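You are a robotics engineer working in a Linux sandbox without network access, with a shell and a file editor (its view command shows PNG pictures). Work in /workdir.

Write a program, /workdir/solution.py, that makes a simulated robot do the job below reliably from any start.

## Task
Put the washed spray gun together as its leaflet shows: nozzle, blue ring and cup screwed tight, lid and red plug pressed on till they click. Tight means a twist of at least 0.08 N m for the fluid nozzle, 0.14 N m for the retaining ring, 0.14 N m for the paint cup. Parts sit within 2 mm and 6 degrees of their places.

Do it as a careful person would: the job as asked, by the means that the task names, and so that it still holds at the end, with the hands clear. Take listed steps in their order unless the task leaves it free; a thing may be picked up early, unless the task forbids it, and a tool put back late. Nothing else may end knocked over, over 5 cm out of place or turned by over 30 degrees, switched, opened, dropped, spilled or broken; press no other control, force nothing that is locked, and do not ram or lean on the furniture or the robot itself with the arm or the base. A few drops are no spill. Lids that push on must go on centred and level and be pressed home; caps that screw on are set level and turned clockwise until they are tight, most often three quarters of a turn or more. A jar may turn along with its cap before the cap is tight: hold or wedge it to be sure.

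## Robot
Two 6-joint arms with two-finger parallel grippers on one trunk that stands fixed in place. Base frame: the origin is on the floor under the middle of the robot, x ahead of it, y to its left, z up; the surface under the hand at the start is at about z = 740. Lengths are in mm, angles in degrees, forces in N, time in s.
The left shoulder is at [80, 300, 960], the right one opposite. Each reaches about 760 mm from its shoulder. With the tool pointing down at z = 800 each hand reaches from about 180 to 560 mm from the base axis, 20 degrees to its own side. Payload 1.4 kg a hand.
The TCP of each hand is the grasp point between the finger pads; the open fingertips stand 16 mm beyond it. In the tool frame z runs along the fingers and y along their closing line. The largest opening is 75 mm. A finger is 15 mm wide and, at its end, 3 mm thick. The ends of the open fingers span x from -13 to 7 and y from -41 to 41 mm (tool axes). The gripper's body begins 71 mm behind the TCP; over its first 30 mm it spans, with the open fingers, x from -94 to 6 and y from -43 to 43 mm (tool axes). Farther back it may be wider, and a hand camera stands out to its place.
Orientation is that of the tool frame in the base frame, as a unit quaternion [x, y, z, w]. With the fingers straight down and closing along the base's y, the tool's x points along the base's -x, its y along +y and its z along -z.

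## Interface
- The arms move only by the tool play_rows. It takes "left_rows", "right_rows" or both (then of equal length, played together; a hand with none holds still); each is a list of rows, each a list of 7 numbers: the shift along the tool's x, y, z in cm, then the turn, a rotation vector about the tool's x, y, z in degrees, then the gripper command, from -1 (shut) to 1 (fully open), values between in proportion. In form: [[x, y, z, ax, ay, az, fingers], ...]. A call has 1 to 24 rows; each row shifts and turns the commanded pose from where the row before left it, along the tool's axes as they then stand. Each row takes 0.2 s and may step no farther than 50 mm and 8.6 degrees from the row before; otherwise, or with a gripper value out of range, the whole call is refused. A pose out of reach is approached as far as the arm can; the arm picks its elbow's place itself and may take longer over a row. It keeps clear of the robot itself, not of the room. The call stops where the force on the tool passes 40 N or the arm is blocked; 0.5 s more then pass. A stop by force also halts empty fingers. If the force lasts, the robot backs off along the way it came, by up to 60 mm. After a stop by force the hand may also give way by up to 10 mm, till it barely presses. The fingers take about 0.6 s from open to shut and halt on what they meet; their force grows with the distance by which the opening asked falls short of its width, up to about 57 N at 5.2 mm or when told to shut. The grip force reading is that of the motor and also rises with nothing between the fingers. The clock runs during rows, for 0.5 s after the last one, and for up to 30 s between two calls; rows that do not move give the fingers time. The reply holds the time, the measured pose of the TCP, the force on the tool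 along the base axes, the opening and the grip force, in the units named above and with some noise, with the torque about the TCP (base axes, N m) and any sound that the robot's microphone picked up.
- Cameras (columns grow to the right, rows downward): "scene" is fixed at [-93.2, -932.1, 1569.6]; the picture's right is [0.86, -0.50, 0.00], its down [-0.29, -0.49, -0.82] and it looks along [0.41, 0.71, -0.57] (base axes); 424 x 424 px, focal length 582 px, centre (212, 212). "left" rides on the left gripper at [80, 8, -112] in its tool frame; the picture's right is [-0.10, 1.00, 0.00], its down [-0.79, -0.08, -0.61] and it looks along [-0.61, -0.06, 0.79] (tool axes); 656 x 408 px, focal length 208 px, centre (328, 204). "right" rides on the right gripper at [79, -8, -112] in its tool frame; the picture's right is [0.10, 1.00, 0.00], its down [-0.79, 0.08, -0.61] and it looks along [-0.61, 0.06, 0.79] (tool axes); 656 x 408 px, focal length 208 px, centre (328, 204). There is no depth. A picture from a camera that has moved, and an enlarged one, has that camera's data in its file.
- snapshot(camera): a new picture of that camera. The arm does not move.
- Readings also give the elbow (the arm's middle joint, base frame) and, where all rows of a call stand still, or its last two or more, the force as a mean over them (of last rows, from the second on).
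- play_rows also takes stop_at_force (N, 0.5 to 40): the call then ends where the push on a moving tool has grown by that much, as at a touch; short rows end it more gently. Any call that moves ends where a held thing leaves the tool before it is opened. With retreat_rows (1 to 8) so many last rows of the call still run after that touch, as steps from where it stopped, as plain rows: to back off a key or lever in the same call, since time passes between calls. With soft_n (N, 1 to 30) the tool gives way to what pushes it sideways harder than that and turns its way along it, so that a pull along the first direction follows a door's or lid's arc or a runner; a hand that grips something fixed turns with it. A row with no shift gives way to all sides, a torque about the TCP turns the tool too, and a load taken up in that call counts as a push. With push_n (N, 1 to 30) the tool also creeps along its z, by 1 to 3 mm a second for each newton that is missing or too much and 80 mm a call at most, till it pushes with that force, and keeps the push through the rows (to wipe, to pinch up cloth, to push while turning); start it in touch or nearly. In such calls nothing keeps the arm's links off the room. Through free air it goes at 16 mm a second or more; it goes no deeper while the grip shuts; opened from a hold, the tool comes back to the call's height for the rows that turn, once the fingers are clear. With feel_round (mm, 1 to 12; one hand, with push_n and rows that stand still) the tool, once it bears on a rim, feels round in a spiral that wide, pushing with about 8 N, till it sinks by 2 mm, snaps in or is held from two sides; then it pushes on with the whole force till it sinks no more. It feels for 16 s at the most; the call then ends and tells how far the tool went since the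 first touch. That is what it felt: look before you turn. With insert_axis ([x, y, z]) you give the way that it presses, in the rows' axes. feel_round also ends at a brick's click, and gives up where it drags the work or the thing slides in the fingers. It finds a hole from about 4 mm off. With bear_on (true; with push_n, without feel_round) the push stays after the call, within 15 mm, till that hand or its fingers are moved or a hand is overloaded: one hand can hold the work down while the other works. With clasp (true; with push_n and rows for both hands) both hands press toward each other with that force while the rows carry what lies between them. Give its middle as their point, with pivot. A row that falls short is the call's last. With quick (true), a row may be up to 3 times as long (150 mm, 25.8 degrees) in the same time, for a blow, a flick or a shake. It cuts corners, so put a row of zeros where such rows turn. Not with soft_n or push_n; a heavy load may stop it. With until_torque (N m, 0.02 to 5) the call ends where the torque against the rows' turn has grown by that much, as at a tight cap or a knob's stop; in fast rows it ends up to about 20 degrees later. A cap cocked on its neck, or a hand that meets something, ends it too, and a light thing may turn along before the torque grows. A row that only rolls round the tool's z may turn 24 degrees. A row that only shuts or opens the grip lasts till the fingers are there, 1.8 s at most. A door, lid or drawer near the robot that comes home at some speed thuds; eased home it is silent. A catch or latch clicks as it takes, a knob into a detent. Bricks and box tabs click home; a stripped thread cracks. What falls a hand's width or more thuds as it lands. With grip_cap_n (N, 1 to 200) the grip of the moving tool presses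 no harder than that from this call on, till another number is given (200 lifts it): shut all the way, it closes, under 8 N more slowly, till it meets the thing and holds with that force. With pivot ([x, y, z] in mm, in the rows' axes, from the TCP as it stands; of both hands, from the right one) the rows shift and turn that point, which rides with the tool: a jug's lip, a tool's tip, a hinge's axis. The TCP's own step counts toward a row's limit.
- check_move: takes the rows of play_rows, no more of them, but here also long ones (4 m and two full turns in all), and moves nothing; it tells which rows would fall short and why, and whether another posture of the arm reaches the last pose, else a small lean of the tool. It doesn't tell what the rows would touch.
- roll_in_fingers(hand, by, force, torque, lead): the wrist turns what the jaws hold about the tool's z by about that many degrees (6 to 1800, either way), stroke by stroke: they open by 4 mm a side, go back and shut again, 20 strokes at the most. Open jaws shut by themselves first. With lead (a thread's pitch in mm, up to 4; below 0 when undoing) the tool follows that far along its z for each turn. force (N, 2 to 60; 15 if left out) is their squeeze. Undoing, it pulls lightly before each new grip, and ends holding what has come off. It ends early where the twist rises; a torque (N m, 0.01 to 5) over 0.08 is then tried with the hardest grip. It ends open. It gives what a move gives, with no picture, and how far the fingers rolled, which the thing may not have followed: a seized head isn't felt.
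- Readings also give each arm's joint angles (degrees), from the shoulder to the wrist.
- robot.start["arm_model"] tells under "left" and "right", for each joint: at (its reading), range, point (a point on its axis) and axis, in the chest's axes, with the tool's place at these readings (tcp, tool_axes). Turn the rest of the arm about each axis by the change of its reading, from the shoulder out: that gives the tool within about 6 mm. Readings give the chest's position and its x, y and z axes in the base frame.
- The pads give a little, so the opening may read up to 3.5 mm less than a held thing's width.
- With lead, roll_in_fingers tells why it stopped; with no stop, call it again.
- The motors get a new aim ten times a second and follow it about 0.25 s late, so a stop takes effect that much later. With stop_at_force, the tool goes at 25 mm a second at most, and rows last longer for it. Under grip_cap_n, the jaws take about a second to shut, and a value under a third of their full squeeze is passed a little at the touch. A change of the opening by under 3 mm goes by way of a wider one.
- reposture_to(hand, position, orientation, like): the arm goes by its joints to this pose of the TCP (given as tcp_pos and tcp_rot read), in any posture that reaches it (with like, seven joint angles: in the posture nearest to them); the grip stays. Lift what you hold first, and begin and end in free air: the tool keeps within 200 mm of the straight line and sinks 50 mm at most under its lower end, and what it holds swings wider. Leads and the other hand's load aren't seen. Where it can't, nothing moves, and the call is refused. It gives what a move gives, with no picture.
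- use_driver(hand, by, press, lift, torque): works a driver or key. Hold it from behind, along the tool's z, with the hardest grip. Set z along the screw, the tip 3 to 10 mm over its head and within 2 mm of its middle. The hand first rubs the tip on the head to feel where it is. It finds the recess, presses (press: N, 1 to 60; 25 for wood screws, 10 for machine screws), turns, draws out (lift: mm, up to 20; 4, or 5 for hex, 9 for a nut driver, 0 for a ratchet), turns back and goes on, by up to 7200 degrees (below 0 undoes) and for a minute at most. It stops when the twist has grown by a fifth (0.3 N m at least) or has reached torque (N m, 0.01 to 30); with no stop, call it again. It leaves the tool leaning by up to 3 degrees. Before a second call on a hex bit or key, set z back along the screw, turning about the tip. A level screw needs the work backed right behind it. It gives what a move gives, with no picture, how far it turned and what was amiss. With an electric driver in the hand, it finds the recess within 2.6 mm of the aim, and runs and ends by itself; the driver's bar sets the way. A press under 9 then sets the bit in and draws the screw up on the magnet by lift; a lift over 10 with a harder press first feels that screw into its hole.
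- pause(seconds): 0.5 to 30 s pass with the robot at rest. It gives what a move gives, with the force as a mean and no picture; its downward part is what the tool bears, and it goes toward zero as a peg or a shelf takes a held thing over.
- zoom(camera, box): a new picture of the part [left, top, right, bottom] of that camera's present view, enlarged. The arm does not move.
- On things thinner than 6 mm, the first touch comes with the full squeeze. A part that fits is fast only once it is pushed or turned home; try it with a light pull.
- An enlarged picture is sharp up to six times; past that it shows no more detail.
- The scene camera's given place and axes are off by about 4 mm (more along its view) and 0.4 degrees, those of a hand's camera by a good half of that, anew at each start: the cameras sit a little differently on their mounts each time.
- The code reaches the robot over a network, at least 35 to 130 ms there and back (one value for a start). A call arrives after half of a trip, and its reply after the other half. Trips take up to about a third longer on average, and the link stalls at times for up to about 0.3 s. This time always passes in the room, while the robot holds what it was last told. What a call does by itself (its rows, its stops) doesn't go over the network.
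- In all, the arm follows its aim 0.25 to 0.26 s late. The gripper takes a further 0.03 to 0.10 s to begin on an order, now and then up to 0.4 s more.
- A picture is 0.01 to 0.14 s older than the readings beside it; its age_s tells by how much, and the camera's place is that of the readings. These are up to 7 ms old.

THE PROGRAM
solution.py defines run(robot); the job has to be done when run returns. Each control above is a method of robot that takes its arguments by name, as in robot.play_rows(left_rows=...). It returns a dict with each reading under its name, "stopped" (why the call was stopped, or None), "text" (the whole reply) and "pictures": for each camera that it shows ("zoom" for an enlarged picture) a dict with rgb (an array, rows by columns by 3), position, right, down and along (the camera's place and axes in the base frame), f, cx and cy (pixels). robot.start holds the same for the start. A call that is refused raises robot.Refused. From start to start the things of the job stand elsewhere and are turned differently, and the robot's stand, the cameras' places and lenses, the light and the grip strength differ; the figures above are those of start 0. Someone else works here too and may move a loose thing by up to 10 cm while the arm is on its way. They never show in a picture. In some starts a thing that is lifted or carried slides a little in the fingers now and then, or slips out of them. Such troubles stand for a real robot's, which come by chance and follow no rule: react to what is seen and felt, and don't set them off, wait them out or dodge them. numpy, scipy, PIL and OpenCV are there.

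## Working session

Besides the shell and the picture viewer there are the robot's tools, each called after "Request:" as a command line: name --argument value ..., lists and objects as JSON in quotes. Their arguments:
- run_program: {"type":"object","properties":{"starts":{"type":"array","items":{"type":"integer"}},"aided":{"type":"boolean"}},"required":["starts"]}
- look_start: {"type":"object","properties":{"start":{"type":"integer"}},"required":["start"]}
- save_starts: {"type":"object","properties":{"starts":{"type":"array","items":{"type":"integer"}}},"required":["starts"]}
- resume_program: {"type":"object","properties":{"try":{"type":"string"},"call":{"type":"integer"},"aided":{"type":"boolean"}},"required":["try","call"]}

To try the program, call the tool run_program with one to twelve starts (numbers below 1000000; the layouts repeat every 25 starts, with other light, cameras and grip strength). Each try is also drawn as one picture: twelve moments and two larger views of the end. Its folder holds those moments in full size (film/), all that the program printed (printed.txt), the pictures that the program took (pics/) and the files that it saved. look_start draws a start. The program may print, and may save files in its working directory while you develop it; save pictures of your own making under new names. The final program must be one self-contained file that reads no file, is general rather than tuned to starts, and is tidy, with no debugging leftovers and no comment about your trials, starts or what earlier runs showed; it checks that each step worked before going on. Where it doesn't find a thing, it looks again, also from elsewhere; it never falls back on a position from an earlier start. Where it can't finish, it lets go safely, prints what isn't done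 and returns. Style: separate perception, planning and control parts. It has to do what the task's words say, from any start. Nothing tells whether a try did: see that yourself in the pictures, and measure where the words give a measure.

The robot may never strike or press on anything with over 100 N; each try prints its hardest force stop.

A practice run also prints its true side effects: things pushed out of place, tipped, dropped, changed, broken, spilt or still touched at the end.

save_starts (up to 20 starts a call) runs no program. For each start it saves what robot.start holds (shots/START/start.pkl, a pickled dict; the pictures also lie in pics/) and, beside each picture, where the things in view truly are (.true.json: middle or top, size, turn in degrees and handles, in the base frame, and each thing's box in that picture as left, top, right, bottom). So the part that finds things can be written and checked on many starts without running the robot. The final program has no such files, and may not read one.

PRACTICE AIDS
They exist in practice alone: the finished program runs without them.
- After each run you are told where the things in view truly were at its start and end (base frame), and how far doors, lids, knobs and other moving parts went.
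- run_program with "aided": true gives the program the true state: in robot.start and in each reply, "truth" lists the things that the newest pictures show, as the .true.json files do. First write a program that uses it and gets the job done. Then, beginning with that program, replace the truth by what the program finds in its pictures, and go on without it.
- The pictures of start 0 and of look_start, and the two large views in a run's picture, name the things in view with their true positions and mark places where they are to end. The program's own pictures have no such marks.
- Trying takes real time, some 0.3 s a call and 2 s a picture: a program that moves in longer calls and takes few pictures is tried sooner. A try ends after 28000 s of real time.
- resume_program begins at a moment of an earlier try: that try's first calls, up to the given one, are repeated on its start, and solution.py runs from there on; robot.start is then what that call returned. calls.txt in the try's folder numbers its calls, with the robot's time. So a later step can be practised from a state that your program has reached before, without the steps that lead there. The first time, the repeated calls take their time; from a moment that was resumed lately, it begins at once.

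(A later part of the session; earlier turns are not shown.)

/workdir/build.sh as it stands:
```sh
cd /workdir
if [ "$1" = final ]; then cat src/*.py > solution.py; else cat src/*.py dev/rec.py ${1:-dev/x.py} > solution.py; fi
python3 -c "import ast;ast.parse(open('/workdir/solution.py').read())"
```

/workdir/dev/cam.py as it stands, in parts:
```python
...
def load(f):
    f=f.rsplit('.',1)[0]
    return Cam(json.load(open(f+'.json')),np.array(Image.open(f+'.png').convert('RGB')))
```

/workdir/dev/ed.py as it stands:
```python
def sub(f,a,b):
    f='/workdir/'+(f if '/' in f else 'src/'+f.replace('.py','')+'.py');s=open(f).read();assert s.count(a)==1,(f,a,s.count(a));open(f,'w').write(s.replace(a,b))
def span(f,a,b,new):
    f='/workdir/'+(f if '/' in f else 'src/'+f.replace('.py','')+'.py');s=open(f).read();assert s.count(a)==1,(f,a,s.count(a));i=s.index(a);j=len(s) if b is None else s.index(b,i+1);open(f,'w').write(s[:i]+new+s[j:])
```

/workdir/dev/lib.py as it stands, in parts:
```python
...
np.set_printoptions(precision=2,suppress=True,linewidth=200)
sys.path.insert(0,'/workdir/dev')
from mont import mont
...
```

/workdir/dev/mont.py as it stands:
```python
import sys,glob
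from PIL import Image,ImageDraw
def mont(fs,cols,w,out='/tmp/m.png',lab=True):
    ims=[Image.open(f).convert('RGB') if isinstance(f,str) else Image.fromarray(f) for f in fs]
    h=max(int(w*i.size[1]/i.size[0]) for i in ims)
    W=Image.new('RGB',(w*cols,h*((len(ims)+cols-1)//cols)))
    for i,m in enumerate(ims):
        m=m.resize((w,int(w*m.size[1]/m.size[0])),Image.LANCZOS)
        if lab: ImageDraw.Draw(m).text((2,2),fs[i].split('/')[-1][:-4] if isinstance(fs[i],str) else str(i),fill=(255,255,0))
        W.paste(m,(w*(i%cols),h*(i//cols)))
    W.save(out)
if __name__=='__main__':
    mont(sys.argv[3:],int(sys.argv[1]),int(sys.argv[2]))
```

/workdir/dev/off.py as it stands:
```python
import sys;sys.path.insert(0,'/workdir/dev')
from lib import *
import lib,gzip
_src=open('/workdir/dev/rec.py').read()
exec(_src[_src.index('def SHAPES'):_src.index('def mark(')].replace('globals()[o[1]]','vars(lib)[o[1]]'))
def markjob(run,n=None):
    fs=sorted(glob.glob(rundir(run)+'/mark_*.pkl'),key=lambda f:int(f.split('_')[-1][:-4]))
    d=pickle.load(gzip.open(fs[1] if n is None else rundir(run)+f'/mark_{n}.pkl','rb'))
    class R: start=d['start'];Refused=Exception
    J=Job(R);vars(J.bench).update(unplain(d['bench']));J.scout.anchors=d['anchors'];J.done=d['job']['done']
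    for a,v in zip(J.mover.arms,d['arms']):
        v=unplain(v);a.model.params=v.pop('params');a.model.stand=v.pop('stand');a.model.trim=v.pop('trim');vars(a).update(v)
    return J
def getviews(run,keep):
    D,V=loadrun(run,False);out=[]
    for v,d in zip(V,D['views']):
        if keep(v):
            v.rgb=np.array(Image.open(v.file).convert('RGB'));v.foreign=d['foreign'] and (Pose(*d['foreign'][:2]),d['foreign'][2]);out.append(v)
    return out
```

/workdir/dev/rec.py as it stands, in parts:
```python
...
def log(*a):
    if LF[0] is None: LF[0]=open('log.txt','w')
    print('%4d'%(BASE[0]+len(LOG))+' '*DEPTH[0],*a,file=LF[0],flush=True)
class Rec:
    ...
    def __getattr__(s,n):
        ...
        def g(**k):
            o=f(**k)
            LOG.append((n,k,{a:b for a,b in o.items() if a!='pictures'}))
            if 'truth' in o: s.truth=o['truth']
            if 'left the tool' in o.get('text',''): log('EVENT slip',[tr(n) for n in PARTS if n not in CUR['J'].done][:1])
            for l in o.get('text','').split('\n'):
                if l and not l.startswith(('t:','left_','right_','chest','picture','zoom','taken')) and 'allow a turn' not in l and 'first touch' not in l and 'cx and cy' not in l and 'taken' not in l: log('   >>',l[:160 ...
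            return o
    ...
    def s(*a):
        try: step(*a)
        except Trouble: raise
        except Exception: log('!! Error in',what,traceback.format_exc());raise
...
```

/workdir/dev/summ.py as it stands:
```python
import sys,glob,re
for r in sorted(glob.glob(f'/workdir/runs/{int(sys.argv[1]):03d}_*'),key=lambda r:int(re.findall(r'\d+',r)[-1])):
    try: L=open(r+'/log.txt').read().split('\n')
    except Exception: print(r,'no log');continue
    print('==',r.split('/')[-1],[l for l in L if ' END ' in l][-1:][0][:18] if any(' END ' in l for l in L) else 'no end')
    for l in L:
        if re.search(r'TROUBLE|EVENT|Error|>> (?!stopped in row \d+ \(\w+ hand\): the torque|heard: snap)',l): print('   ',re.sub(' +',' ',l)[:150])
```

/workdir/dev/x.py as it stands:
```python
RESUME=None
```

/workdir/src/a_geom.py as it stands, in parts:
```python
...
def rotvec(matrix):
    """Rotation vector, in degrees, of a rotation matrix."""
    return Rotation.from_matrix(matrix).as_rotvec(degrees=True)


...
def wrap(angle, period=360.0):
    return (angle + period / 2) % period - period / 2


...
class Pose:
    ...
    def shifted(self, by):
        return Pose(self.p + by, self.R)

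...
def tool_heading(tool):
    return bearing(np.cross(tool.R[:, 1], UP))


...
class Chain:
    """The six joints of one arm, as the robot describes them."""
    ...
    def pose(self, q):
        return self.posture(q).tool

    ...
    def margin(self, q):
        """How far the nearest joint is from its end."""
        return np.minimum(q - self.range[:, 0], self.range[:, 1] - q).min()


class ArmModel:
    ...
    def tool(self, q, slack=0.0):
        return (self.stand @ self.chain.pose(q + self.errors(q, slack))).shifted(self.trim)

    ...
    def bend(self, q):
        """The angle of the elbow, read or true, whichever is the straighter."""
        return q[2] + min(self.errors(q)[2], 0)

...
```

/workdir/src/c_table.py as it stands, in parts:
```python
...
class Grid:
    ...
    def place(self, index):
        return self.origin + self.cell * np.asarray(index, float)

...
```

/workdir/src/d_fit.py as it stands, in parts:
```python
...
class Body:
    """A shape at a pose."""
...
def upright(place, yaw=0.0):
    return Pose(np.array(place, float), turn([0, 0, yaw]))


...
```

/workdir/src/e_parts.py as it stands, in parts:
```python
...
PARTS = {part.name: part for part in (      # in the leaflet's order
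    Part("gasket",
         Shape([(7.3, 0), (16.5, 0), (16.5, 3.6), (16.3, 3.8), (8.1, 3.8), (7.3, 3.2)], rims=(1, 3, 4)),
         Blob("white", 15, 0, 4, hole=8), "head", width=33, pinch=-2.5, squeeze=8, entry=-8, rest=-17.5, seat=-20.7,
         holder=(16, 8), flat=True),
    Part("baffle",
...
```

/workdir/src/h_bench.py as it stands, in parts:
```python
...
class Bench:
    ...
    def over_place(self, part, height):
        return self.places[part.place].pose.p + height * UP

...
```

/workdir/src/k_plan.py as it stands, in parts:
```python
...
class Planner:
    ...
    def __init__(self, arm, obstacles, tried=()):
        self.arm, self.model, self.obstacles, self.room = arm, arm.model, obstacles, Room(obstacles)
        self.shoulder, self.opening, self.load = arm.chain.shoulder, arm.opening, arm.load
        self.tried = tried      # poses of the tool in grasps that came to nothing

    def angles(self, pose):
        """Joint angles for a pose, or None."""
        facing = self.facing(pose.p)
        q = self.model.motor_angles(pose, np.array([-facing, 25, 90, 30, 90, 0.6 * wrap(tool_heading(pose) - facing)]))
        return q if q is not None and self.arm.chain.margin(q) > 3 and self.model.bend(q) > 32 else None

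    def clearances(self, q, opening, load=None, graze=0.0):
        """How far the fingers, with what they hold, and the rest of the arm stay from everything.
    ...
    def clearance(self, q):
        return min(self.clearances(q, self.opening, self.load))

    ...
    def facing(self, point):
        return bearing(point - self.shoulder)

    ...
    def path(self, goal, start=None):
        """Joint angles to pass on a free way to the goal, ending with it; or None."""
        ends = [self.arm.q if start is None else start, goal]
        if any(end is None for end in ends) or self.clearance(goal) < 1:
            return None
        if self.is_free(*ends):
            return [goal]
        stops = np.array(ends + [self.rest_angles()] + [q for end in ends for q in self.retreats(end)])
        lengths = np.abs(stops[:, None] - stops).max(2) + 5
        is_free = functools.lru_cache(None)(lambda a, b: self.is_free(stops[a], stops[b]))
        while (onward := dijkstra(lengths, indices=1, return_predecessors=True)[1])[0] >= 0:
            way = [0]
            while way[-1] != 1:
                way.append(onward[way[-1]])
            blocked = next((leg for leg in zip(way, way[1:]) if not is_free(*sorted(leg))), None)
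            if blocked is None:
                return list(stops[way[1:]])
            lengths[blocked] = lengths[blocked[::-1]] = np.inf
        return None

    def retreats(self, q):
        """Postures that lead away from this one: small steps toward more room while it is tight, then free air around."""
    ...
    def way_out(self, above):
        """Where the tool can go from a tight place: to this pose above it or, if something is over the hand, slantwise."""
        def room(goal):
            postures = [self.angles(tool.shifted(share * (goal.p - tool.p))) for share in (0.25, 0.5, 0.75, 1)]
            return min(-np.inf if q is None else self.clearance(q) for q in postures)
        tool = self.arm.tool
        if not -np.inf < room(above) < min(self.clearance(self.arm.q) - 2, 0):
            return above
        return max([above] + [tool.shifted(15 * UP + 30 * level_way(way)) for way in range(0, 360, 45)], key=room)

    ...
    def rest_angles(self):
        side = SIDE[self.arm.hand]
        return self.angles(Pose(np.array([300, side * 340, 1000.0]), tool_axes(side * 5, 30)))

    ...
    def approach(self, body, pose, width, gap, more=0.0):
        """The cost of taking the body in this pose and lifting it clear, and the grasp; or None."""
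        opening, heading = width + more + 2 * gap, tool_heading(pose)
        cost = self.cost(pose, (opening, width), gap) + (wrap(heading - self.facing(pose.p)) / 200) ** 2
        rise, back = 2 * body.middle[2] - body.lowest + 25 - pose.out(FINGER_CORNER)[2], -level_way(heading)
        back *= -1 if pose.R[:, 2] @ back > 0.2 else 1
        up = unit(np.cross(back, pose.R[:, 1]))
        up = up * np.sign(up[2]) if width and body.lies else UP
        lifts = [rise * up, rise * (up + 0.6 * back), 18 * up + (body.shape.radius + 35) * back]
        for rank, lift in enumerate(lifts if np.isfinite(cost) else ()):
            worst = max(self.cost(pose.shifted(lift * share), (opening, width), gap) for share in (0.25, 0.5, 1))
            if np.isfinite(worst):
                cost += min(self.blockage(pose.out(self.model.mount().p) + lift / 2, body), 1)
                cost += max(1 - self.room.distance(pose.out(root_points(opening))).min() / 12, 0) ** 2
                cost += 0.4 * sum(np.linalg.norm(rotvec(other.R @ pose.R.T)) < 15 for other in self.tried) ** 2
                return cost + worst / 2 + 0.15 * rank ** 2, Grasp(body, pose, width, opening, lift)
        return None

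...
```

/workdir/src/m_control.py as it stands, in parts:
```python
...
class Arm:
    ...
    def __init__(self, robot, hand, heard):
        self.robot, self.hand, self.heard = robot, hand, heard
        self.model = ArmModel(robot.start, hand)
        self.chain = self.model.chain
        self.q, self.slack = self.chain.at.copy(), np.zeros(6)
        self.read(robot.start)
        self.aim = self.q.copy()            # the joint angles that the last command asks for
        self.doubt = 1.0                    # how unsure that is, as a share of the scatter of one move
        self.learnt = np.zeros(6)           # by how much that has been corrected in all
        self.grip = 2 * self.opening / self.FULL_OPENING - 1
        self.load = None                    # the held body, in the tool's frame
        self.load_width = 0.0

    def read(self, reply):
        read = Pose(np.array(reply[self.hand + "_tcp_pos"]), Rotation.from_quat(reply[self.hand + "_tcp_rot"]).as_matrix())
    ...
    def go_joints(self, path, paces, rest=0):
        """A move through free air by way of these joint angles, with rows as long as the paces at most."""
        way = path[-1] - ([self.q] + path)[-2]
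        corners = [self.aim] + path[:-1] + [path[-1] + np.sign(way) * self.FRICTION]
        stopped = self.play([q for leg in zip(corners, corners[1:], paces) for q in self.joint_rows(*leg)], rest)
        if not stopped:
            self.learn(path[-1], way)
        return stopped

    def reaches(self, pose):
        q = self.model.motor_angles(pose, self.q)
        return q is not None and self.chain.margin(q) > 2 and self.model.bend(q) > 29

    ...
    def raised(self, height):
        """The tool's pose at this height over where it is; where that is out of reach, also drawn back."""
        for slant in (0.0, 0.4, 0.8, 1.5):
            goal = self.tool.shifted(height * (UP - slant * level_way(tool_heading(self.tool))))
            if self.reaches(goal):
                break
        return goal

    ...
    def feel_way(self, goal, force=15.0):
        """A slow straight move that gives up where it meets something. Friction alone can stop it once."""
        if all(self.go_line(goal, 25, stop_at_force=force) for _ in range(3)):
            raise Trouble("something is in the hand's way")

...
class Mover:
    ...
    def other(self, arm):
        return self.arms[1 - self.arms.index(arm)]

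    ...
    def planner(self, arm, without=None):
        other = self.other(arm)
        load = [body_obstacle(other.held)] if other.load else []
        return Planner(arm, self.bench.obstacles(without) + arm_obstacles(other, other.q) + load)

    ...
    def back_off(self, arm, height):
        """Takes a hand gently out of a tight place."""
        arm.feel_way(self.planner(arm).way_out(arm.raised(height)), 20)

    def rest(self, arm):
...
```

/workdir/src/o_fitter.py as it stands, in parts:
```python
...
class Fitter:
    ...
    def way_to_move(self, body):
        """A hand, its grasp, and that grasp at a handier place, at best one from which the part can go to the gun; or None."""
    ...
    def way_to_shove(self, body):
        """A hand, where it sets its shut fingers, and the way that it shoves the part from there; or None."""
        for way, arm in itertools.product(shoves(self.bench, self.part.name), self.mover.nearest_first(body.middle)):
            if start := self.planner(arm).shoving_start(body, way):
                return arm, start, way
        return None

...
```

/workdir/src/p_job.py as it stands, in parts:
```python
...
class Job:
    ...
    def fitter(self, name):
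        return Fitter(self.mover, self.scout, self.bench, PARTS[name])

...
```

```bash
cd /workdir && sed -i "s/'allow a turn' not in l/'allow a turn' not in l and 'head pan' not in l and 'stops so far' not in l/" dev/rec.py && sh build.sh dev/xhard.py
```

```text
(no output)
```

Request:
run_program --starts '[300,301,303,304]'

```text
start 300: the program ran to its end; ended at 1507 s after 769 calls; force stops 0; side effects: none; picture: runs/058_start300/film.png
truly, at the start (base frame, mm): head gasket middle [455.0, 142.0, 758.0], turned -90.0 degrees; air baffle middle [368.0, 195.0, 744.0], turned -90.0 degrees; air cap middle [609.0, 91.0, 757.0], turned -103.0 degrees; stick filter middle [535.0, -235.0, 765.0], turned -90.0 degrees; paint strainer middle [372.0, -153.0, 750.0], turned -53.0 degrees; fluid nozzle middle [651.0, 167.0, 751.0], turned -76.0 degrees; retaining ring middle [553.0, 162.0, 752.0], turned -94.0 degrees; paint cup middle [535.0, -290.0, 790.0], turned -90.0 degrees; cup lid middle [330.0, -319.0, 751.0], turned -71.0 degrees; vent plug middle [620.0, -225.0, 755.0], turned -90.0 degrees; holly diamond middle [500.0, 300.0, 746.0], turned -7.0 degrees; walnut diamond middle [495.0, 370.0, 746.0], turned 5.0 degrees; walnut diamond middle [610.0, 300.0, 746.0], turned 3.0 degrees; holly diamond middle [605.0, 370.0, 746.0], turned -4.0 degrees; padauk square middle [705.0, 295.0, 746.0], turned -95.0 degrees; candle stand top middle [590.0, 545.0, 753.0], turned -90.0 degrees
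truly, at the end (base frame, mm): head gasket middle [455.0, 142.0, 758.0], turned -90.0 degrees; air baffle middle [368.0, 195.0, 744.0], turned -90.0 degrees; air cap middle [609.0, 91.0, 757.0], turned -103.0 degrees; fluid nozzle middle [651.0, 167.0, 751.0], turned -76.0 degrees; retaining ring middle [553.0, 162.0, 752.0], turned -94.0 degrees; paint cup middle [475.0, -145.0, 898.0], turned -70.0 degrees; cup lid middle [475.0, -145.0, 946.0], turned -23.0 degrees; vent plug middle [475.0, -145.0, 960.0], turned -174.0 degrees; walnut diamond middle [495.0, 370.0, 746.0], turned 5.0 degrees; holly diamond middle [500.0, 300.0, 746.0], turned -7.0 degrees; holly diamond middle [605.0, 370.0, 746.0], turned -4.0 degrees; walnut diamond middle [610.0, 300.0, 746.0], turned 3.0 degrees; candle stand top middle [590.0, 545.0, 753.0], turned -90.0 degrees
Could not fit the lid: the fingers did not get the lid
Could not fit the plug: it is not where it was left
Could not fit the plug: the plug is not where it was
done 10

start 301: the program ran to its end; ended at 1143 s after 643 calls; force stops 0; side effects: none; picture: runs/058_start301/film.png
truly, at the start (base frame, mm): head gasket middle [455.0, 142.0, 758.0], turned -90.0 degrees; air baffle middle [381.0, 163.0, 744.0], turned -104.0 degrees; air cap middle [569.0, 129.0, 757.0], turned -80.0 degrees; stick filter middle [535.0, -235.0, 765.0], turned -90.0 degrees; paint strainer middle [331.0, -219.0, 750.0], turned -86.0 degrees; fluid nozzle middle [511.0, 225.0, 751.0], turned -83.0 degrees; retaining ring middle [605.0, 232.0, 752.0], turned -81.0 degrees; paint cup middle [535.0, -290.0, 790.0], turned -90.0 degrees; cup lid middle [360.0, -335.0, 751.0], turned -95.0 degrees; vent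 plug middle [620.0, -225.0, 755.0], turned -90.0 degrees; holly diamond middle [500.0, 300.0, 746.0], turned -7.0 degrees; walnut diamond middle [495.0, 370.0, 746.0], turned 5.0 degrees; walnut diamond middle [610.0, 300.0, 746.0], turned 3.0 degrees; holly diamond middle [605.0, 370.0, 746.0], turned -4.0 degrees; padauk square middle [705.0, 295.0, 746.0], turned -95.0 degrees; candle stand top middle [590.0, 545.0, 753.0], turned -90.0 degrees
truly, at the end (base frame, mm): head gasket middle [455.0, 142.0, 758.0], turned -90.0 degrees; air baffle middle [381.0, 163.0, 744.0], turned -104.0 degrees; air cap middle [569.0, 129.0, 757.0], turned -80.0 degrees; fluid nozzle middle [511.0, 225.0, 751.0], turned -83.0 degrees; retaining ring middle [605.0, 232.0, 752.0], turned -81.0 degrees; paint cup middle [475.0, -145.0, 899.0], turned -84.0 degrees; cup lid middle [475.0, -145.0, 946.0], turned -90.0 degrees; vent plug middle [475.0, -145.0, 960.0], turned -177.0 degrees; walnut diamond middle [495.0, 370.0, 746.0], turned 5.0 degrees; holly diamond middle [500.0, 300.0, 746.0], turned -7.0 degrees; holly diamond middle [605.0, 370.0, 746.0], turned -4.0 degrees; walnut diamond middle [610.0, 300.0, 746.0], turned 3.0 degrees; candle stand top middle [590.0, 545.0, 753.0], turned -90.0 degrees
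Could not fit the strainer: the strainer is not where it was
Could not fit the plug: a move was stopped
done 10

start 303: the program ran to its end; ended at 2138 s after 928 calls; force stops 0; side effects: none; picture: runs/058_start303/film.png
truly, at the start (base frame, mm): head gasket middle [455.0, 142.0, 758.0], turned -90.0 degrees; air baffle middle [424.0, 82.0, 744.0], turned -81.0 degrees; air cap middle [565.0, 119.0, 757.0], turned -128.0 degrees; stick filter middle [535.0, -235.0, 765.0], turned -90.0 degrees; paint strainer middle [409.0, -179.0, 750.0], turned -114.0 degrees; fluid nozzle middle [506.0, 139.0, 751.0], turned -119.0 degrees; retaining ring middle [714.0, 126.0, 752.0], turned -115.0 degrees; paint cup middle [535.0, -290.0, 790.0], turned -90.0 degrees; cup lid middle [333.0, -321.0, 751.0], turned -63.0 degrees; vent plug middle [620.0, -225.0, 755.0], turned -90.0 degrees; holly diamond middle [500.0, 300.0, 746.0], turned -7.0 degrees; walnut diamond middle [495.0, 370.0, 746.0], turned 5.0 degrees; walnut diamond middle [610.0, 300.0, 746.0], turned 3.0 degrees; holly diamond middle [605.0, 370.0, 746.0], turned -4.0 degrees; padauk square middle [705.0, 295.0, 746.0], turned -95.0 degrees; candle stand top middle [590.0, 545.0, 753.0], turned -90.0 degrees
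truly, at the end (base frame, mm): head gasket middle [475.0, -60.0, 902.0], turned -104.0 degrees; air baffle middle [475.0, -60.0, 908.0], turned -69.0 degrees; air cap middle [474.0, -60.0, 930.0], turned -87.0 degrees; paint strainer middle [409.0, -179.0, 750.0], turned -114.0 degrees; retaining ring middle [551.0, -27.0, 752.0], turned -96.0 degrees; paint cup middle [535.0, -290.0, 790.0], turned -90.0 degrees; cup lid middle [333.0, -321.0, 751.0], turned -63.0 degrees; vent plug middle [620.0, -225.0, 755.0], turned -90.0 degrees; walnut diamond middle [495.0, 370.0, 746.0], turned 5.0 degrees; holly diamond middle [500.0, 300.0, 746.0], turned -7.0 degrees; spray gun leaflet middle [863.0, -181.0, 873.0], turned -93.0 degrees; walnut diamond middle [610.0, 300.0, 746.0], turned 3.0 degrees; padauk square middle [705.0, 295.0, 746.0], turned -95.0 degrees; holly diamond middle [605.0, 370.0, 746.0], turned -4.0 degrees; candle stand top middle [590.0, 545.0, 753.0], turned -90.0 degrees; padauk square middle [705.0, 373.0, 746.0], turned -88.0 degrees
Could not fit the ring: there is no free way
Could not fit the ring: there is no free way
Could not get clear: a pose is out of reach
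Could not fit the ring: there is no free way
Could not fit the ring: there is no free way
Could not get clear: a pose is out of reach
Could not fit the ring: there is no free way
Could not get clear: there is no free way
Could not take the hands away: a pose is out of reach
done 10

start 304: the program ran to its end; ended at 1289 s after 635 calls; force stops 0; side effects: none; picture: runs/058_start304/film.png
truly, at the start (base frame, mm): head gasket middle [455.0, 142.0, 758.0], turned -90.0 degrees; air baffle middle [348.0, 183.0, 744.0], turned -57.0 degrees; air cap middle [605.0, 106.0, 757.0], turned -63.0 degrees; stick filter middle [535.0, -235.0, 765.0], turned -90.0 degrees; paint strainer middle [421.0, -142.0, 750.0], turned -103.0 degrees; fluid nozzle middle [599.0, 182.0, 751.0], turned -74.0 degrees; retaining ring middle [522.0, 114.0, 752.0], turned -119.0 degrees; paint cup middle [535.0, -290.0, 790.0], turned -90.0 degrees; cup lid middle [384.0, -254.0, 751.0], turned -95.0 degrees; vent plug middle [620.0, -225.0, 755.0], turned -90.0 degrees; holly diamond middle [500.0, 300.0, 746.0], turned -7.0 degrees; walnut diamond middle [495.0, 370.0, 746.0], turned 5.0 degrees; walnut diamond middle [610.0, 300.0, 746.0], turned 3.0 degrees; holly diamond middle [605.0, 370.0, 746.0], turned -4.0 degrees; padauk square middle [705.0, 295.0, 746.0], turned -95.0 degrees; candle stand top middle [590.0, 545.0, 753.0], turned -90.0 degrees
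truly, at the end (base frame, mm): head gasket middle [455.0, 142.0, 758.0], turned -90.0 degrees; air baffle middle [348.0, 183.0, 744.0], turned -57.0 degrees; air cap middle [605.0, 106.0, 757.0], turned -63.0 degrees; fluid nozzle middle [599.0, 182.0, 751.0], turned -74.0 degrees; retaining ring middle [522.0, 114.0, 752.0], turned -119.0 degrees; paint cup middle [475.0, -145.0, 899.0], turned -84.0 degrees; cup lid middle [475.0, -145.0, 946.0], turned -83.0 degrees; vent plug middle [475.0, -145.0, 960.0], turned 37.0 degrees; walnut diamond middle [495.0, 370.0, 746.0], turned 5.0 degrees; holly diamond middle [500.0, 300.0, 746.0], turned -7.0 degrees; holly diamond middle [605.0, 370.0, 746.0], turned -4.0 degrees; walnut diamond middle [610.0, 300.0, 746.0], turned 3.0 degrees; candle stand top middle [590.0, 545.0, 753.0], turned -90.0 degrees
Could not fit the plug: it is not where it was left
done 10
```

```bash
cd /workdir; python3 dev/summ.py 58 | cut -c1-200; grep -v "anchor\|aim_camera\|between_fingers\|way_to_gun: None" runs/058_start303/log.txt | awk '$1>=600' | cut -c1-230 | tail -70
```

```text
== 058_start300  769 END cpu 403 [
     159 >> stopped in row 3 (right hand): it sank and bears again, or is held from two sides
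     292 EVENT dropped lid [ 427.2 -140.11 766.8 ]
     296 EVENT harness shove lid [ 432.76 -133.46 745.27] [29.96 -3.81 0. ]
     307 EVENT now lid lid[ 466.48 -135.48 734.56] y0.0 t0.0 [ 466.48 -135.48 745.56]
     319 !! TROUBLE lid the fingers did not get the lid
     436 >> stopped in row 3 (right hand): it sank and bears again, or is held from two sides
     464 EVENT dropped plug [ 453.52 -184.11 755.89]
     471 EVENT harness shove plug [ 454.01 -188.56 741.73] [26.69 21.45 0. ]
     486 EVENT now plug plug[ 465.23 -158.75 741.72] y-12.7 t90.0 [ 463.23 -167.58 741.72]
     486 EVENT harness shove plug [ 463.23 -167.58 741.72] [17.47 0.47 0. ]
     499 EVENT now plug plug[ 479.87 -159.97 742.86] y-9.8 t90.0 [ 478.33 -168.89 742.86]
     521 !! TROUBLE plug it is not where it was left
     623 !! TROUBLE plug the plug is not where it was
== 058_start301  643 END cpu 239 [
     242 !! TROUBLE strainer the strainer is not where it was
     366 EVENT dropped lid [ 426.28 -155.16 770.6 ]
     370 EVENT harness shove lid [ 432.24 -139.78 744.67] [ 33.13 -15.33 0. ]
     384 EVENT now lid lid[ 468.81 -153.9 733.53] y-0.0 t0.0 [ 468.81 -153.9 744.53]
     440 >> stopped in row 3 (right hand): it sank and bears again, or is held from two sides
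     468 EVENT dropped plug [ 426.85 -141.52 753.85]
     538 EVENT harness shove plug [ 315. -165.04 741.1 ] [88.03 18.73 0. ]
     540 >> right hand out of reach, approached as far as the arm can: row 2 (row 2: the arm would meet the robot's body; short by 10.0 mm and 3.0 degrees
     540 !! TROUBLE plug a move was stopped
== 058_start303  928 END cpu 896 [
     288 EVENT dropped air cap [499.57 104.32 767.73]
     294 EVENT harness shove air cap [493.21 92.29 752.7 ] [-22.15 -23.42 0. ]
     305 EVENT now air cap air cap[482.44 66.49 733.76] y33.7 t0.0 [482.44 66.49 750.91]
     328 >> stopped in row 7 (left hand): the force on the tool changed by as much as was asked; the commanded pose now lies on the row's line, as far alo
     454 EVENT dropped ring [528.05 26.48 770.99]
     460 EVENT harness shove ring [527.74 11.23 750.83] [ 1.79 -23.95 0. ]
     476 EVENT now ring ring[523.36 -1.76 738.54] y-6.0 t8.5 [525.12 -1.99 750.41]
     544 !! TROUBLE ring there is no free way
     652 !! TROUBLE ring there is no free way
     730 !! TROUBLE ring there is no free way
     818 !! TROUBLE ring there is no free way
     819 >> stopped in row 7 (right hand): the force on the tool changed by as much as was asked; the commanded pose now lies on the row's line, as far al
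     820 >> stopped in row 7 (right hand): the force on the tool changed by as much as was asked; the commanded pose now lies on the row's line, as far al
     821 >> stopped in row 2 (right hand): the force on the tool changed by as much as was asked; the commanded pose now lies on the row's line, as far al
     910 !! TROUBLE ring there is no free way
     927 EVENT GAVE UP ring
== 058_start304  635 END cpu 330 [
     153 EVENT no spot
     253 EVENT dropped strainer [ 446.71 -171.08 758.43]
     257 EVENT harness shove strainer [ 430.08 -163.46 745.11] [36.65 15.02 0. ]
     268 EVENT now strainer strainer[ 460.6 -137.56 735.04] y0.0 t0.0 [ 460.6 -137.56 745.54]
     367 >> stopped in row 3 (right hand): it sank and bears again, or is held from two sides
     392 EVENT dropped plug [ 459.65 -181.38 755.03]
     398 EVENT harness shove plug [ 447.66 -188.44 742.07] [28.65 34.34 0. ]
     411 EVENT now plug plug[ 460.84 -142.55 742.15] y-4.8 t90.3 [ 460.1 -151.57 742.09]
     411 EVENT harness shove plug [ 460.1 -151.57 742.09] [16.21 -2.53 0. ]
     492 EVENT now plug plug[ 516.64 -148.12 743.7 ] y-6.2 t90.9 [ 515.69 -157.12 743.56]
     507 !! TROUBLE plug it is not where it was left
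 729    spot_part: ring right guess [544.48 -29.81 735.41] -> [-3.65  2.22  0.01] y0 s0.62 n497 c0.84 
 729   find_parts: clutter [ 513 -447  570   69   30] [246 418  13  19   9] [446 139  49  52   8] [488 367  64  33  18] [582 448 246  60  30] [494 300  28  58  18] [ 528 -274  139   79   22] [599 367  31  64  18] [605 298  31  64 
 729  way_to_gun: [right Grasp(ring[350.   -30.   735.41] y-56.6 t0.0 take 43 lean 30 open 56.0 lift [ 0.  0. 45.] put 31 span [-29.  91.])]
 729  way_to_move: [right Grasp(ring[540.84 -27.59 735.42] y0.0 t0.0 take 100 lean 40 open 48.0 lift [ 0.   0.  35.4] put 0 span []) Grasp(ring[350.   -30.   735.41] y-56.6 t0.0 take 43 lean 40 open 56.0 lift [ 0.   0.  35.4] put 
 729  pick right Grasp(ring[540.84 -27.59 735.42] y0.0 t0.0 take 100 lean 40 open 48.0 lift [ 0.   0.  35.4] put 0 span [])
 730   !! pick there is no free way
 730  !! TROUBLE ring there is no free way
 730 recover _ False
 731 == mark ring call 731 t 1697.3 cpu 781
 731 MOUNT ring 3
 731  survey 3
 781   find_parts _
 783    spot_part: strainer right guess [ 399.54 -180.51  735.47] -> [-0.32  0.44 -0.16] y0 s0.90 n472 c0.87 
 785    spot_part: plug right guess [ 608.52 -227.53  741.49] -> [-0.38  0.15 -0.31] y0 s0.81 n153 c0.93 
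 787    spot_part: filter right guess [ 523.91 -236.87  747.25] -> [1.15 0.31 0.92] y0 s0.82 n163 c0.89 
 789    spot_part: cup right guess [ 523.97 -292.11  742.87] -> [0.28 0.79 1.37] y0 s0.69 n507 c0.91 
 791    spot_part: lid right guess [ 322.23 -321.59  736.14] -> [ 0.32 -0.55  0.24] y-0 s0.88 n537 c0.92 
 791    guesses: ring:545/-28,543/-29,509/-131,451/417,554/68
 793    spot_part: ring right guess [545.28 -28.86 735.41] -> [-4.37  0.49  0.15] y0 s0.59 n498 c0.83 
 795    spot_part: ring right guess [545.28 -28.86 735.41] -> NONE (Fit(ring[544.18 -29.16 735.  ] y-0.0 t0.0 s0.32 n499) c0.83) 
 795    spot_fallen: ring [545.28 -28.86 735.41] Fit(ring[540.84 -28.28 735.69] y13.0 t0.0 s0.50 n501.0) h-9 
 798    spot_part: ring left guess [545.28 -28.86 735.41] -> [-2.65 -1.35 -1.26] y0 s0.67 n454 c0.92 
 798   find_parts: clutter [ 513 -445  570   72   30] [446 139  49  52   8] [486 367  31  61  18] [582 448 246  60  30] [493 298  57  30  18] [ 531 -274   78  132   22] [603 297  28  61  18] [600 367  31  61  18] [ 611 -228   46  
 798  way_to_gun: [right Grasp(ring[350.   -30.   735.41] y-56.3 t0.0 take 43 lean 30 open 56.0 lift [ 0.  0. 45.] put 31 span [-29.  91.])]
 798  way_to_move: [right Grasp(ring[542.64 -30.21 734.15] y0.0 t0.0 take 99 lean 40 open 51.0 lift [ 0.   0.  35.4] put 0 span []) Grasp(ring[350.   -30.   735.41] y-56.3 t0.0 take 43 lean 40 open 56.0 lift [ 0.   0.  35.4] put 0
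 798  pick right Grasp(ring[542.64 -30.21 734.15] y0.0 t0.0 take 99 lean 40 open 51.0 lift [ 0.   0.  35.4] put 0 span [])
 806   spot_part: ring right guess [542.64 -30.21 734.15] -> [-1.25  2.13  0.82] y-0 s0.79 n450 c0.90 
 813   spot_part: ring right guess [541.39 -28.08 734.97] -> [ 0.32 -0.25  0.03] y-0 s0.86 n435 c0.90 
 816   take: op41.4 F[8.1 1.5 2. ]
 818  pick: None [  75.76   30.43 -129.82] tilt [-0.08  0.06] F[-3.  -1.  -0.9] T0.01 op41.4 
 818  lay_down Grasp(ring[350.   -30.   735.41] y-56.3 t0.0 take 43 lean 40 open 56.0 lift [ 0.   0.  35.4] put 0 span [])
 818   !! lay_down there is no free way
 818  !! TROUBLE ring there is no free way
 818 recover _ True
 818  !! recover a pose is out of reach
 818 abandon
 819     >> stopped in row 7 (right hand): the force on the tool changed by as much as was asked; the commanded pose now lies on the row's line, as far along as the tool go
 820     >> stopped in row 7 (right hand): the force on the tool changed by as much as was asked; the commanded pose now lies on the row's line, as far along as the tool go
 821     >> stopped in row 2 (right hand): the force on the tool changed by as much as was asked; the commanded pose now lies on the row's line, as far along as the tool go
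 823 == mark ring call 823 t 1900.5 cpu 836
 823 MOUNT ring 4
 823  survey 4
 876   find_parts _
 878    spot_part: strainer right guess [ 399.54 -180.51  735.47] -> [ 0.09  0.32 -0.96] y0 s0.89 n472 c0.87 
 880    spot_part: plug right guess [ 608.52 -227.53  741.49] -> [-0.21 -0.32 -0.03] y0 s0.81 n157 c0.92 
 882    spot_part: filter right guess [ 523.91 -236.87  747.25] -> [0.03 0.82 0.56] y0 s0.81 n163 c0.89 
 884    spot_part: cup right guess [ 523.97 -292.11  742.87] -> [-0.1   0.54  0.75] y0 s0.67 n463 c0.92 
 886    spot_part: lid right guess [ 322.23 -321.59  736.14] -> [-0.07 -0.82  0.11] y0 s0.88 n537 c0.91 
 886    guesses: ring:545/-30,543/-30,454/416,595/-254,509/-148
 888    spot_part: ring right guess [545.69 -30.11 735.41] -> [-4.63  2.78  0.15] y0 s0.62 n499 c0.84 
 890    spot_part: ring right guess [545.69 -30.11 735.41] -> NONE (Fit(ring[544.19 -28.34 735.16] y0.0 t0.0 s0.31 n499) c0.84) 
 890    spot_fallen: ring [545.69 -30.11 735.41] Fit(ring[541.02 -27.27 735.69] y-0.0 t0.0 s0.51 n502.0) h-18 
 893    spot_part: ring left guess [545.69 -30.11 735.41] -> [-2.36  0.81 -1.25] y0 s0.70 n456 c0.92 
 893   find_parts: clutter [ 513 -447  570   69   30] [246 418  13  19   9] [446 139  49  52   8] [488 367  31  64  18] [585 448 252  60  30] [494 300  28  58  18] [ 530 -274  139   82   22] [ 563 -321   22   16    9] [602 297  28
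 893  way_to_gun: [right Grasp(ring[350.   -30.   735.41] y-56.3 t0.0 take 43 lean 30 open 56.0 lift [ 0.  0. 45.] put 31 span [-29.  91.])]
 893  way_to_move: [right Grasp(ring[543.33 -29.3  734.16] y0.0 t0.0 take 99 lean 45 open 51.0 lift [ 0.   0.  35.4] put 0 span []) Grasp(ring[350.   -30.   735.41] y-56.3 t0.0 take 43 lean 45 open 56.0 lift [ 0.   0.  35.4] put 0
 893  pick right Grasp(ring[543.33 -29.3  734.16] y0.0 t0.0 take 99 lean 45 open 51.0 lift [ 0.   0.  35.4] put 0 span [])
 900   spot_part: ring right guess [543.33 -29.3  734.16] -> [-1.76  2.26  1.12] y0 s0.78 n446 c0.89 
 906   spot_part: ring right guess [541.57 -27.04 735.28] -> [ 0.37 -0.75  0.27] y0 s0.88 n413 c0.89 
 908   take: op41.4 F[5.2 2.2 2.4]
 910  pick: None [  76.4    32.08 -129.77] tilt [ 0.06 -0.1 ] F[ 2.4  0.2 -1.7] T0.0 op41.4 
 910  lay_down Grasp(ring[350.   -30.   735.41] y-56.3 t0.0 take 43 lean 45 open 56.0 lift [ 0.   0.  35.4] put 0 span [])
 910   !! lay_down there is no free way
 910  !! TROUBLE ring there is no free way
 910 recover _ True
 911  lay_down Grasp(ring[543.33 -29.3  734.16] y0.0 t0.0 take 99 lean 45 open 51.0 lift [ 0.   0.  35.4] put 0 span [])
 925  lay_down: None  F[ 0.7 -0.2 -2. ] T-0.01 op51.5 
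 927  !! recover there is no free way
 927 EVENT GAVE UP ring
 928 END cpu 896 ['filter', 'cup', 'strainer', 'lid', 'plug', 'gasket', 'baffle', 'nozzle', 'air cap', 'ring']
```

View /workdir/runs/058_start303/film.png

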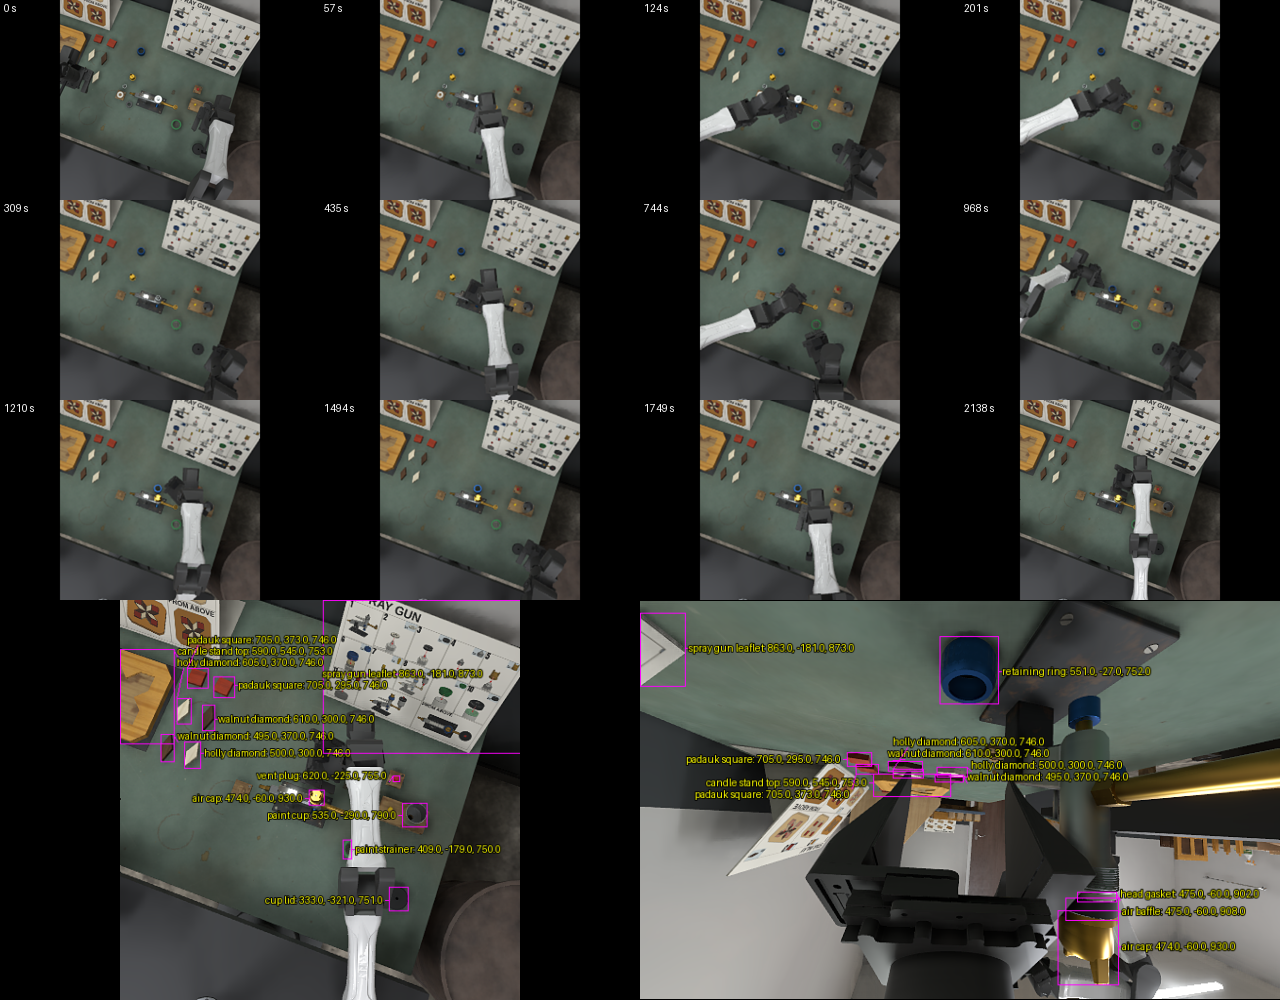

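```bash
cd /workdir && cat > /tmp/e.py <<'E'
import sys;sys.path.insert(0,'/workdir/dev')
from ed import *
sub('k_plan','''        self.tried = tried      # poses of the tool in grasps that came to nothing
''','''        self.tried = tried      # poses of the tool in earlier grasps; one that came to nothing twice is given up
''')
sub('k_plan','''        stops = np.array(ends + [self.rest_angles()] + [q for end in ends for q in self.retreats(end)])
''','''        stops = np.array(ends + [self.rest_angles()] + self.arm.trail + [q for end in ends for q in self.retreats(end)])
''')
sub('k_plan','''        if not -np.inf < room(above) < min(self.clearance(self.arm.q) - 2, 0):
''','''        if self.arm.reaches(above) and not -np.inf < room(above) < min(self.clearance(self.arm.q) - 2, 0):
''')
sub('k_plan','''        opening, heading = width + more + 2 * gap, tool_heading(pose)
        cost = self.cost(pose, (opening, width), gap) + (wrap(heading - self.facing(pose.p)) / 200) ** 2
''','''        opening, heading = width + more + 2 * gap, tool_heading(pose)
        tries = sum(np.linalg.norm(old.p - pose.p) < 25 and np.linalg.norm(rotvec(old.R @ pose.R.T)) < 15 for old in self.tried)
        cost = self.cost(pose, (opening, width), gap) + (wrap(heading - self.facing(pose.p)) / 200) ** 2
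        cost += 0.4 * tries if tries < 2 else np.inf
''')
sub('k_plan','''                cost += 0.4 * sum(np.linalg.norm(rotvec(other.R @ pose.R.T)) < 15 for other in self.tried) ** 2
''','')
sub('m_control','''        self.load_width = 0.0
''','''        self.load_width = 0.0
        self.trail = []                     # the postures by way of which it last came through free air
''')
sub('m_control','''        way = path[-1] - ([self.q] + path)[-2]
''','''        self.trail = [self.q] + path
        way = path[-1] - self.trail[-2]
''')
sub('m_control','''        """Takes a hand gently out of a tight place."""
        arm.feel_way(self.planner(arm).way_out(arm.raised(height)), 20)
''','''        """Takes a hand gently out of a tight place, if it has the reach."""
        goal = self.planner(arm).way_out(arm.raised(height))
        if arm.reaches(goal):
            arm.feel_way(goal, 20)
''')
E
python3 /tmp/e.py; sh build.sh; sed -n 1,25p dev/lib.py | cut -c1-160; cat > /tmp/t303.py <<'E'
import sys,time;sys.path.insert(0,'/workdir/dev')
from off import *
D=pickle.load(open('/workdir/runs/058_start303/log.pkl','rb'))
J=markjob('58_303',823);b=J.bench;arm=J.mover.arms[1]
def at(i):
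    r=D['log'][i-1][2];return np.array(r['right_joint angles'])[Chain.USED],r['right_opening']
for i in range(893,912):
    n,k,r=D['log'][i-1]
    if 'right_rows' in k: print(i,len(k['right_rows']),r['right_joint angles'],round(arm.chain.margin(at(i)[0]),1),round(arm.model.bend(at(i)[0]),1),arm.model.tool(at(i)[0]).p)
b.loose['ring']=body=Body(PARTS['ring'].shape,upright([543.33,-29.3,734.16]))
F=J.fitter('ring');t=time.time();m=F.way_to_move(body);print(time.time()-t,m[0].hand,tool_heading(m[1].pose),m[1].pose.p)
arm.opening=m[1].opening;P=J.mover.planner(arm);path=P.path(P.angles(m[1].pose.shifted(m[1].lift)));print('in',path and [arm.model.tool(q).p for q in path])
trail=[arm.q]+path if path else []
arm.q,arm.opening=at(910);del b.loose['ring'];arm.held=Body(body.shape,upright(b.over_place(PARTS['ring'],0)+[76.4,32.08,-129.77]))
for tr in ([],trail):
    arm.trail=tr;P=J.mover.planner(arm);t=time.time();p=P.path(P.angles(m[2].pose.shifted(m[2].lift)));print('out',P.clearances(arm.q,arm.opening,arm.load),p and [arm.model.tool(q).p for q in p],time.time()-t)
b.loose['ring']=body;arm.load=None;arm.q=J.mover.planner(arm).rest_angles();arm.trail=[]
for k in range(3):
    F.tried+=[m[1].pose]*2;t=time.time();m=F.way_to_move(body);print(time.time()-t,m and (m[0].hand,tool_heading(m[1].pose),m[1].pose.p,m[1].opening))
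    if not m: break
t=time.time();s=F.way_to_shove(body);print(time.time()-t,s and (s[0].hand,s[2]))
E
timeout 500 python3 /tmp/t303.py
```

```text
import glob,pickle,json,os,sys,time
_ns=globals()
for _f in sorted(glob.glob('/workdir/src/*.py')): exec(compile(open(_f).read(),_f,'exec'),_ns)
from PIL import Image
np.set_printoptions(precision=2,suppress=True,linewidth=200)
sys.path.insert(0,'/workdir/dev')
from mont import mont
def lastrun(): return sorted(glob.glob('/workdir/runs/*'))[-1]
def rundir(n):
    n=str(n).split('_');return glob.glob(f'/workdir/runs/{int(n[0]):03d}_'+(f'start{n[1]}' if len(n)>1 else '*'))[0]
def truth(s):
    T={}
    for c in ('scene','left','right'):
        d=json.load(open(f'/workdir/shots/{s}/pics/000_{c}.true.json'))
        for t in (d if isinstance(d,list) else d['things']): T[t['name']]=t
    return T
def loadrun(n,imgs=True):
    run=rundir(n);D=pickle.load(open(run+'/log.pkl','rb'));fs=[f for f in sorted(glob.glob(run+'/pics/*.png'),key=lambda f:int(os.path.basename(f).split('_')[0]
    fs=fs[len(fs)-len(D['views']):];V=[]
    for d,f in zip(D['views'],fs):
        v=View(np.array(Image.open(f).convert('RGB')) if imgs else None,d['f'],d['centre'],d['hand'],d['q'],d['slack'],d['opening'],Pose(*d['tool']),Pose(*d['ca
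    return D,V
def draw(v,bodies,others=(),col=(255,0,255),up=1,crop=None):
    im=cv2.resize(v.rgb,None,fx=up,fy=up,interpolation=cv2.INTER_CUBIC)
    for b in bodies:
895 2 [-9.2, -23.8, 0.0, 120.4, 51.9, 87.9, -8.3] 36.1 119.3 [ 296.7  -339.56  999.49]
896 24 [-17.5, 1.0, 0.0, 89.3, 63.8, 72.0, -36.5] 24.2 88.0 [ 381.53 -377.36 1045.37]
897 24 [-4.7, 25.5, 0.0, 70.8, 62.6, 62.5, -51.7] 25.4 69.6 [ 491.98 -292.35  993.85]
898 24 [8.2, 49.7, 0.0, 52.9, 61.1, 53.1, -66.6] 26.9 52.1 [ 553.08 -163.85  902.2 ]
899 22 [19.6, 71.5, 0.0, 36.0, 60.5, 45.1, -80.1] 27.5 36.0 [547.08 -38.56 799.82]
901 2 [20.0, 70.4, 0.0, 38.3, 59.8, 45.0, -79.7] 28.2 38.3 [541.09 -36.32 799.24]
902 8 [20.1, 72.8, 0.0, 40.7, 54.8, 44.9, -79.6] 33.2 40.7 [541.82 -34.99 768.03]
903 1 [19.9, 72.2, 0.0, 43.1, 52.7, 44.9, -79.4] 35.3 43.1 [541.5  -37.13 763.08]
904 1 [19.9, 72.9, 0.0, 40.9, 54.3, 44.9, -79.8] 33.7 40.9 [543.52 -36.44 766.41]
905 1 [19.9, 72.2, 0.0, 42.7, 52.7, 44.8, -79.2] 35.3 42.7 [543.   -36.27 765.14]
907 1 [19.8, 72.7, 0.0, 41.5, 54.0, 44.8, -79.9] 34.0 41.5 [543.03 -37.37 765.67]
908 2 [19.7, 72.4, 0.0, 42.1, 53.4, 44.4, -79.9] 34.6 42.1 [543.5  -37.11 766.44]
909 5 [19.8, 71.1, 0.0, 40.9, 56.1, 44.4, -79.9] 31.9 40.9 [542.31 -36.4  782.87]
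910 5 [19.8, 69.7, 0.0, 36.0, 62.3, 44.4, -79.9] 25.7 35.8 [543.04 -35.89 816.59]
911 7 [18.7, 68.9, 0.0, 31.6, 68.2, 44.4, -81.1] 19.8 30.9 [545.02 -46.25 842.72]
19.85599160194397 right 99.2520028077305 [544.85 -38.62 764.02]
in [array([544.85, -38.62, 799.42])]
out (np.float64(8.215606328526967), np.float64(11.590802717370856)) None 1.3182337284088135
out (np.float64(8.215606328526967), np.float64(11.590802717370856)) [array([544.85, -38.62, 799.42]), array([ 300.  , -340.01, 1000.  ]), array([343.09, -36.43, 800.67])] 1.8845493793487549
28.262658834457397 None
31.04789710044861 ('right', array([ 0., 30.,  0.]))
```

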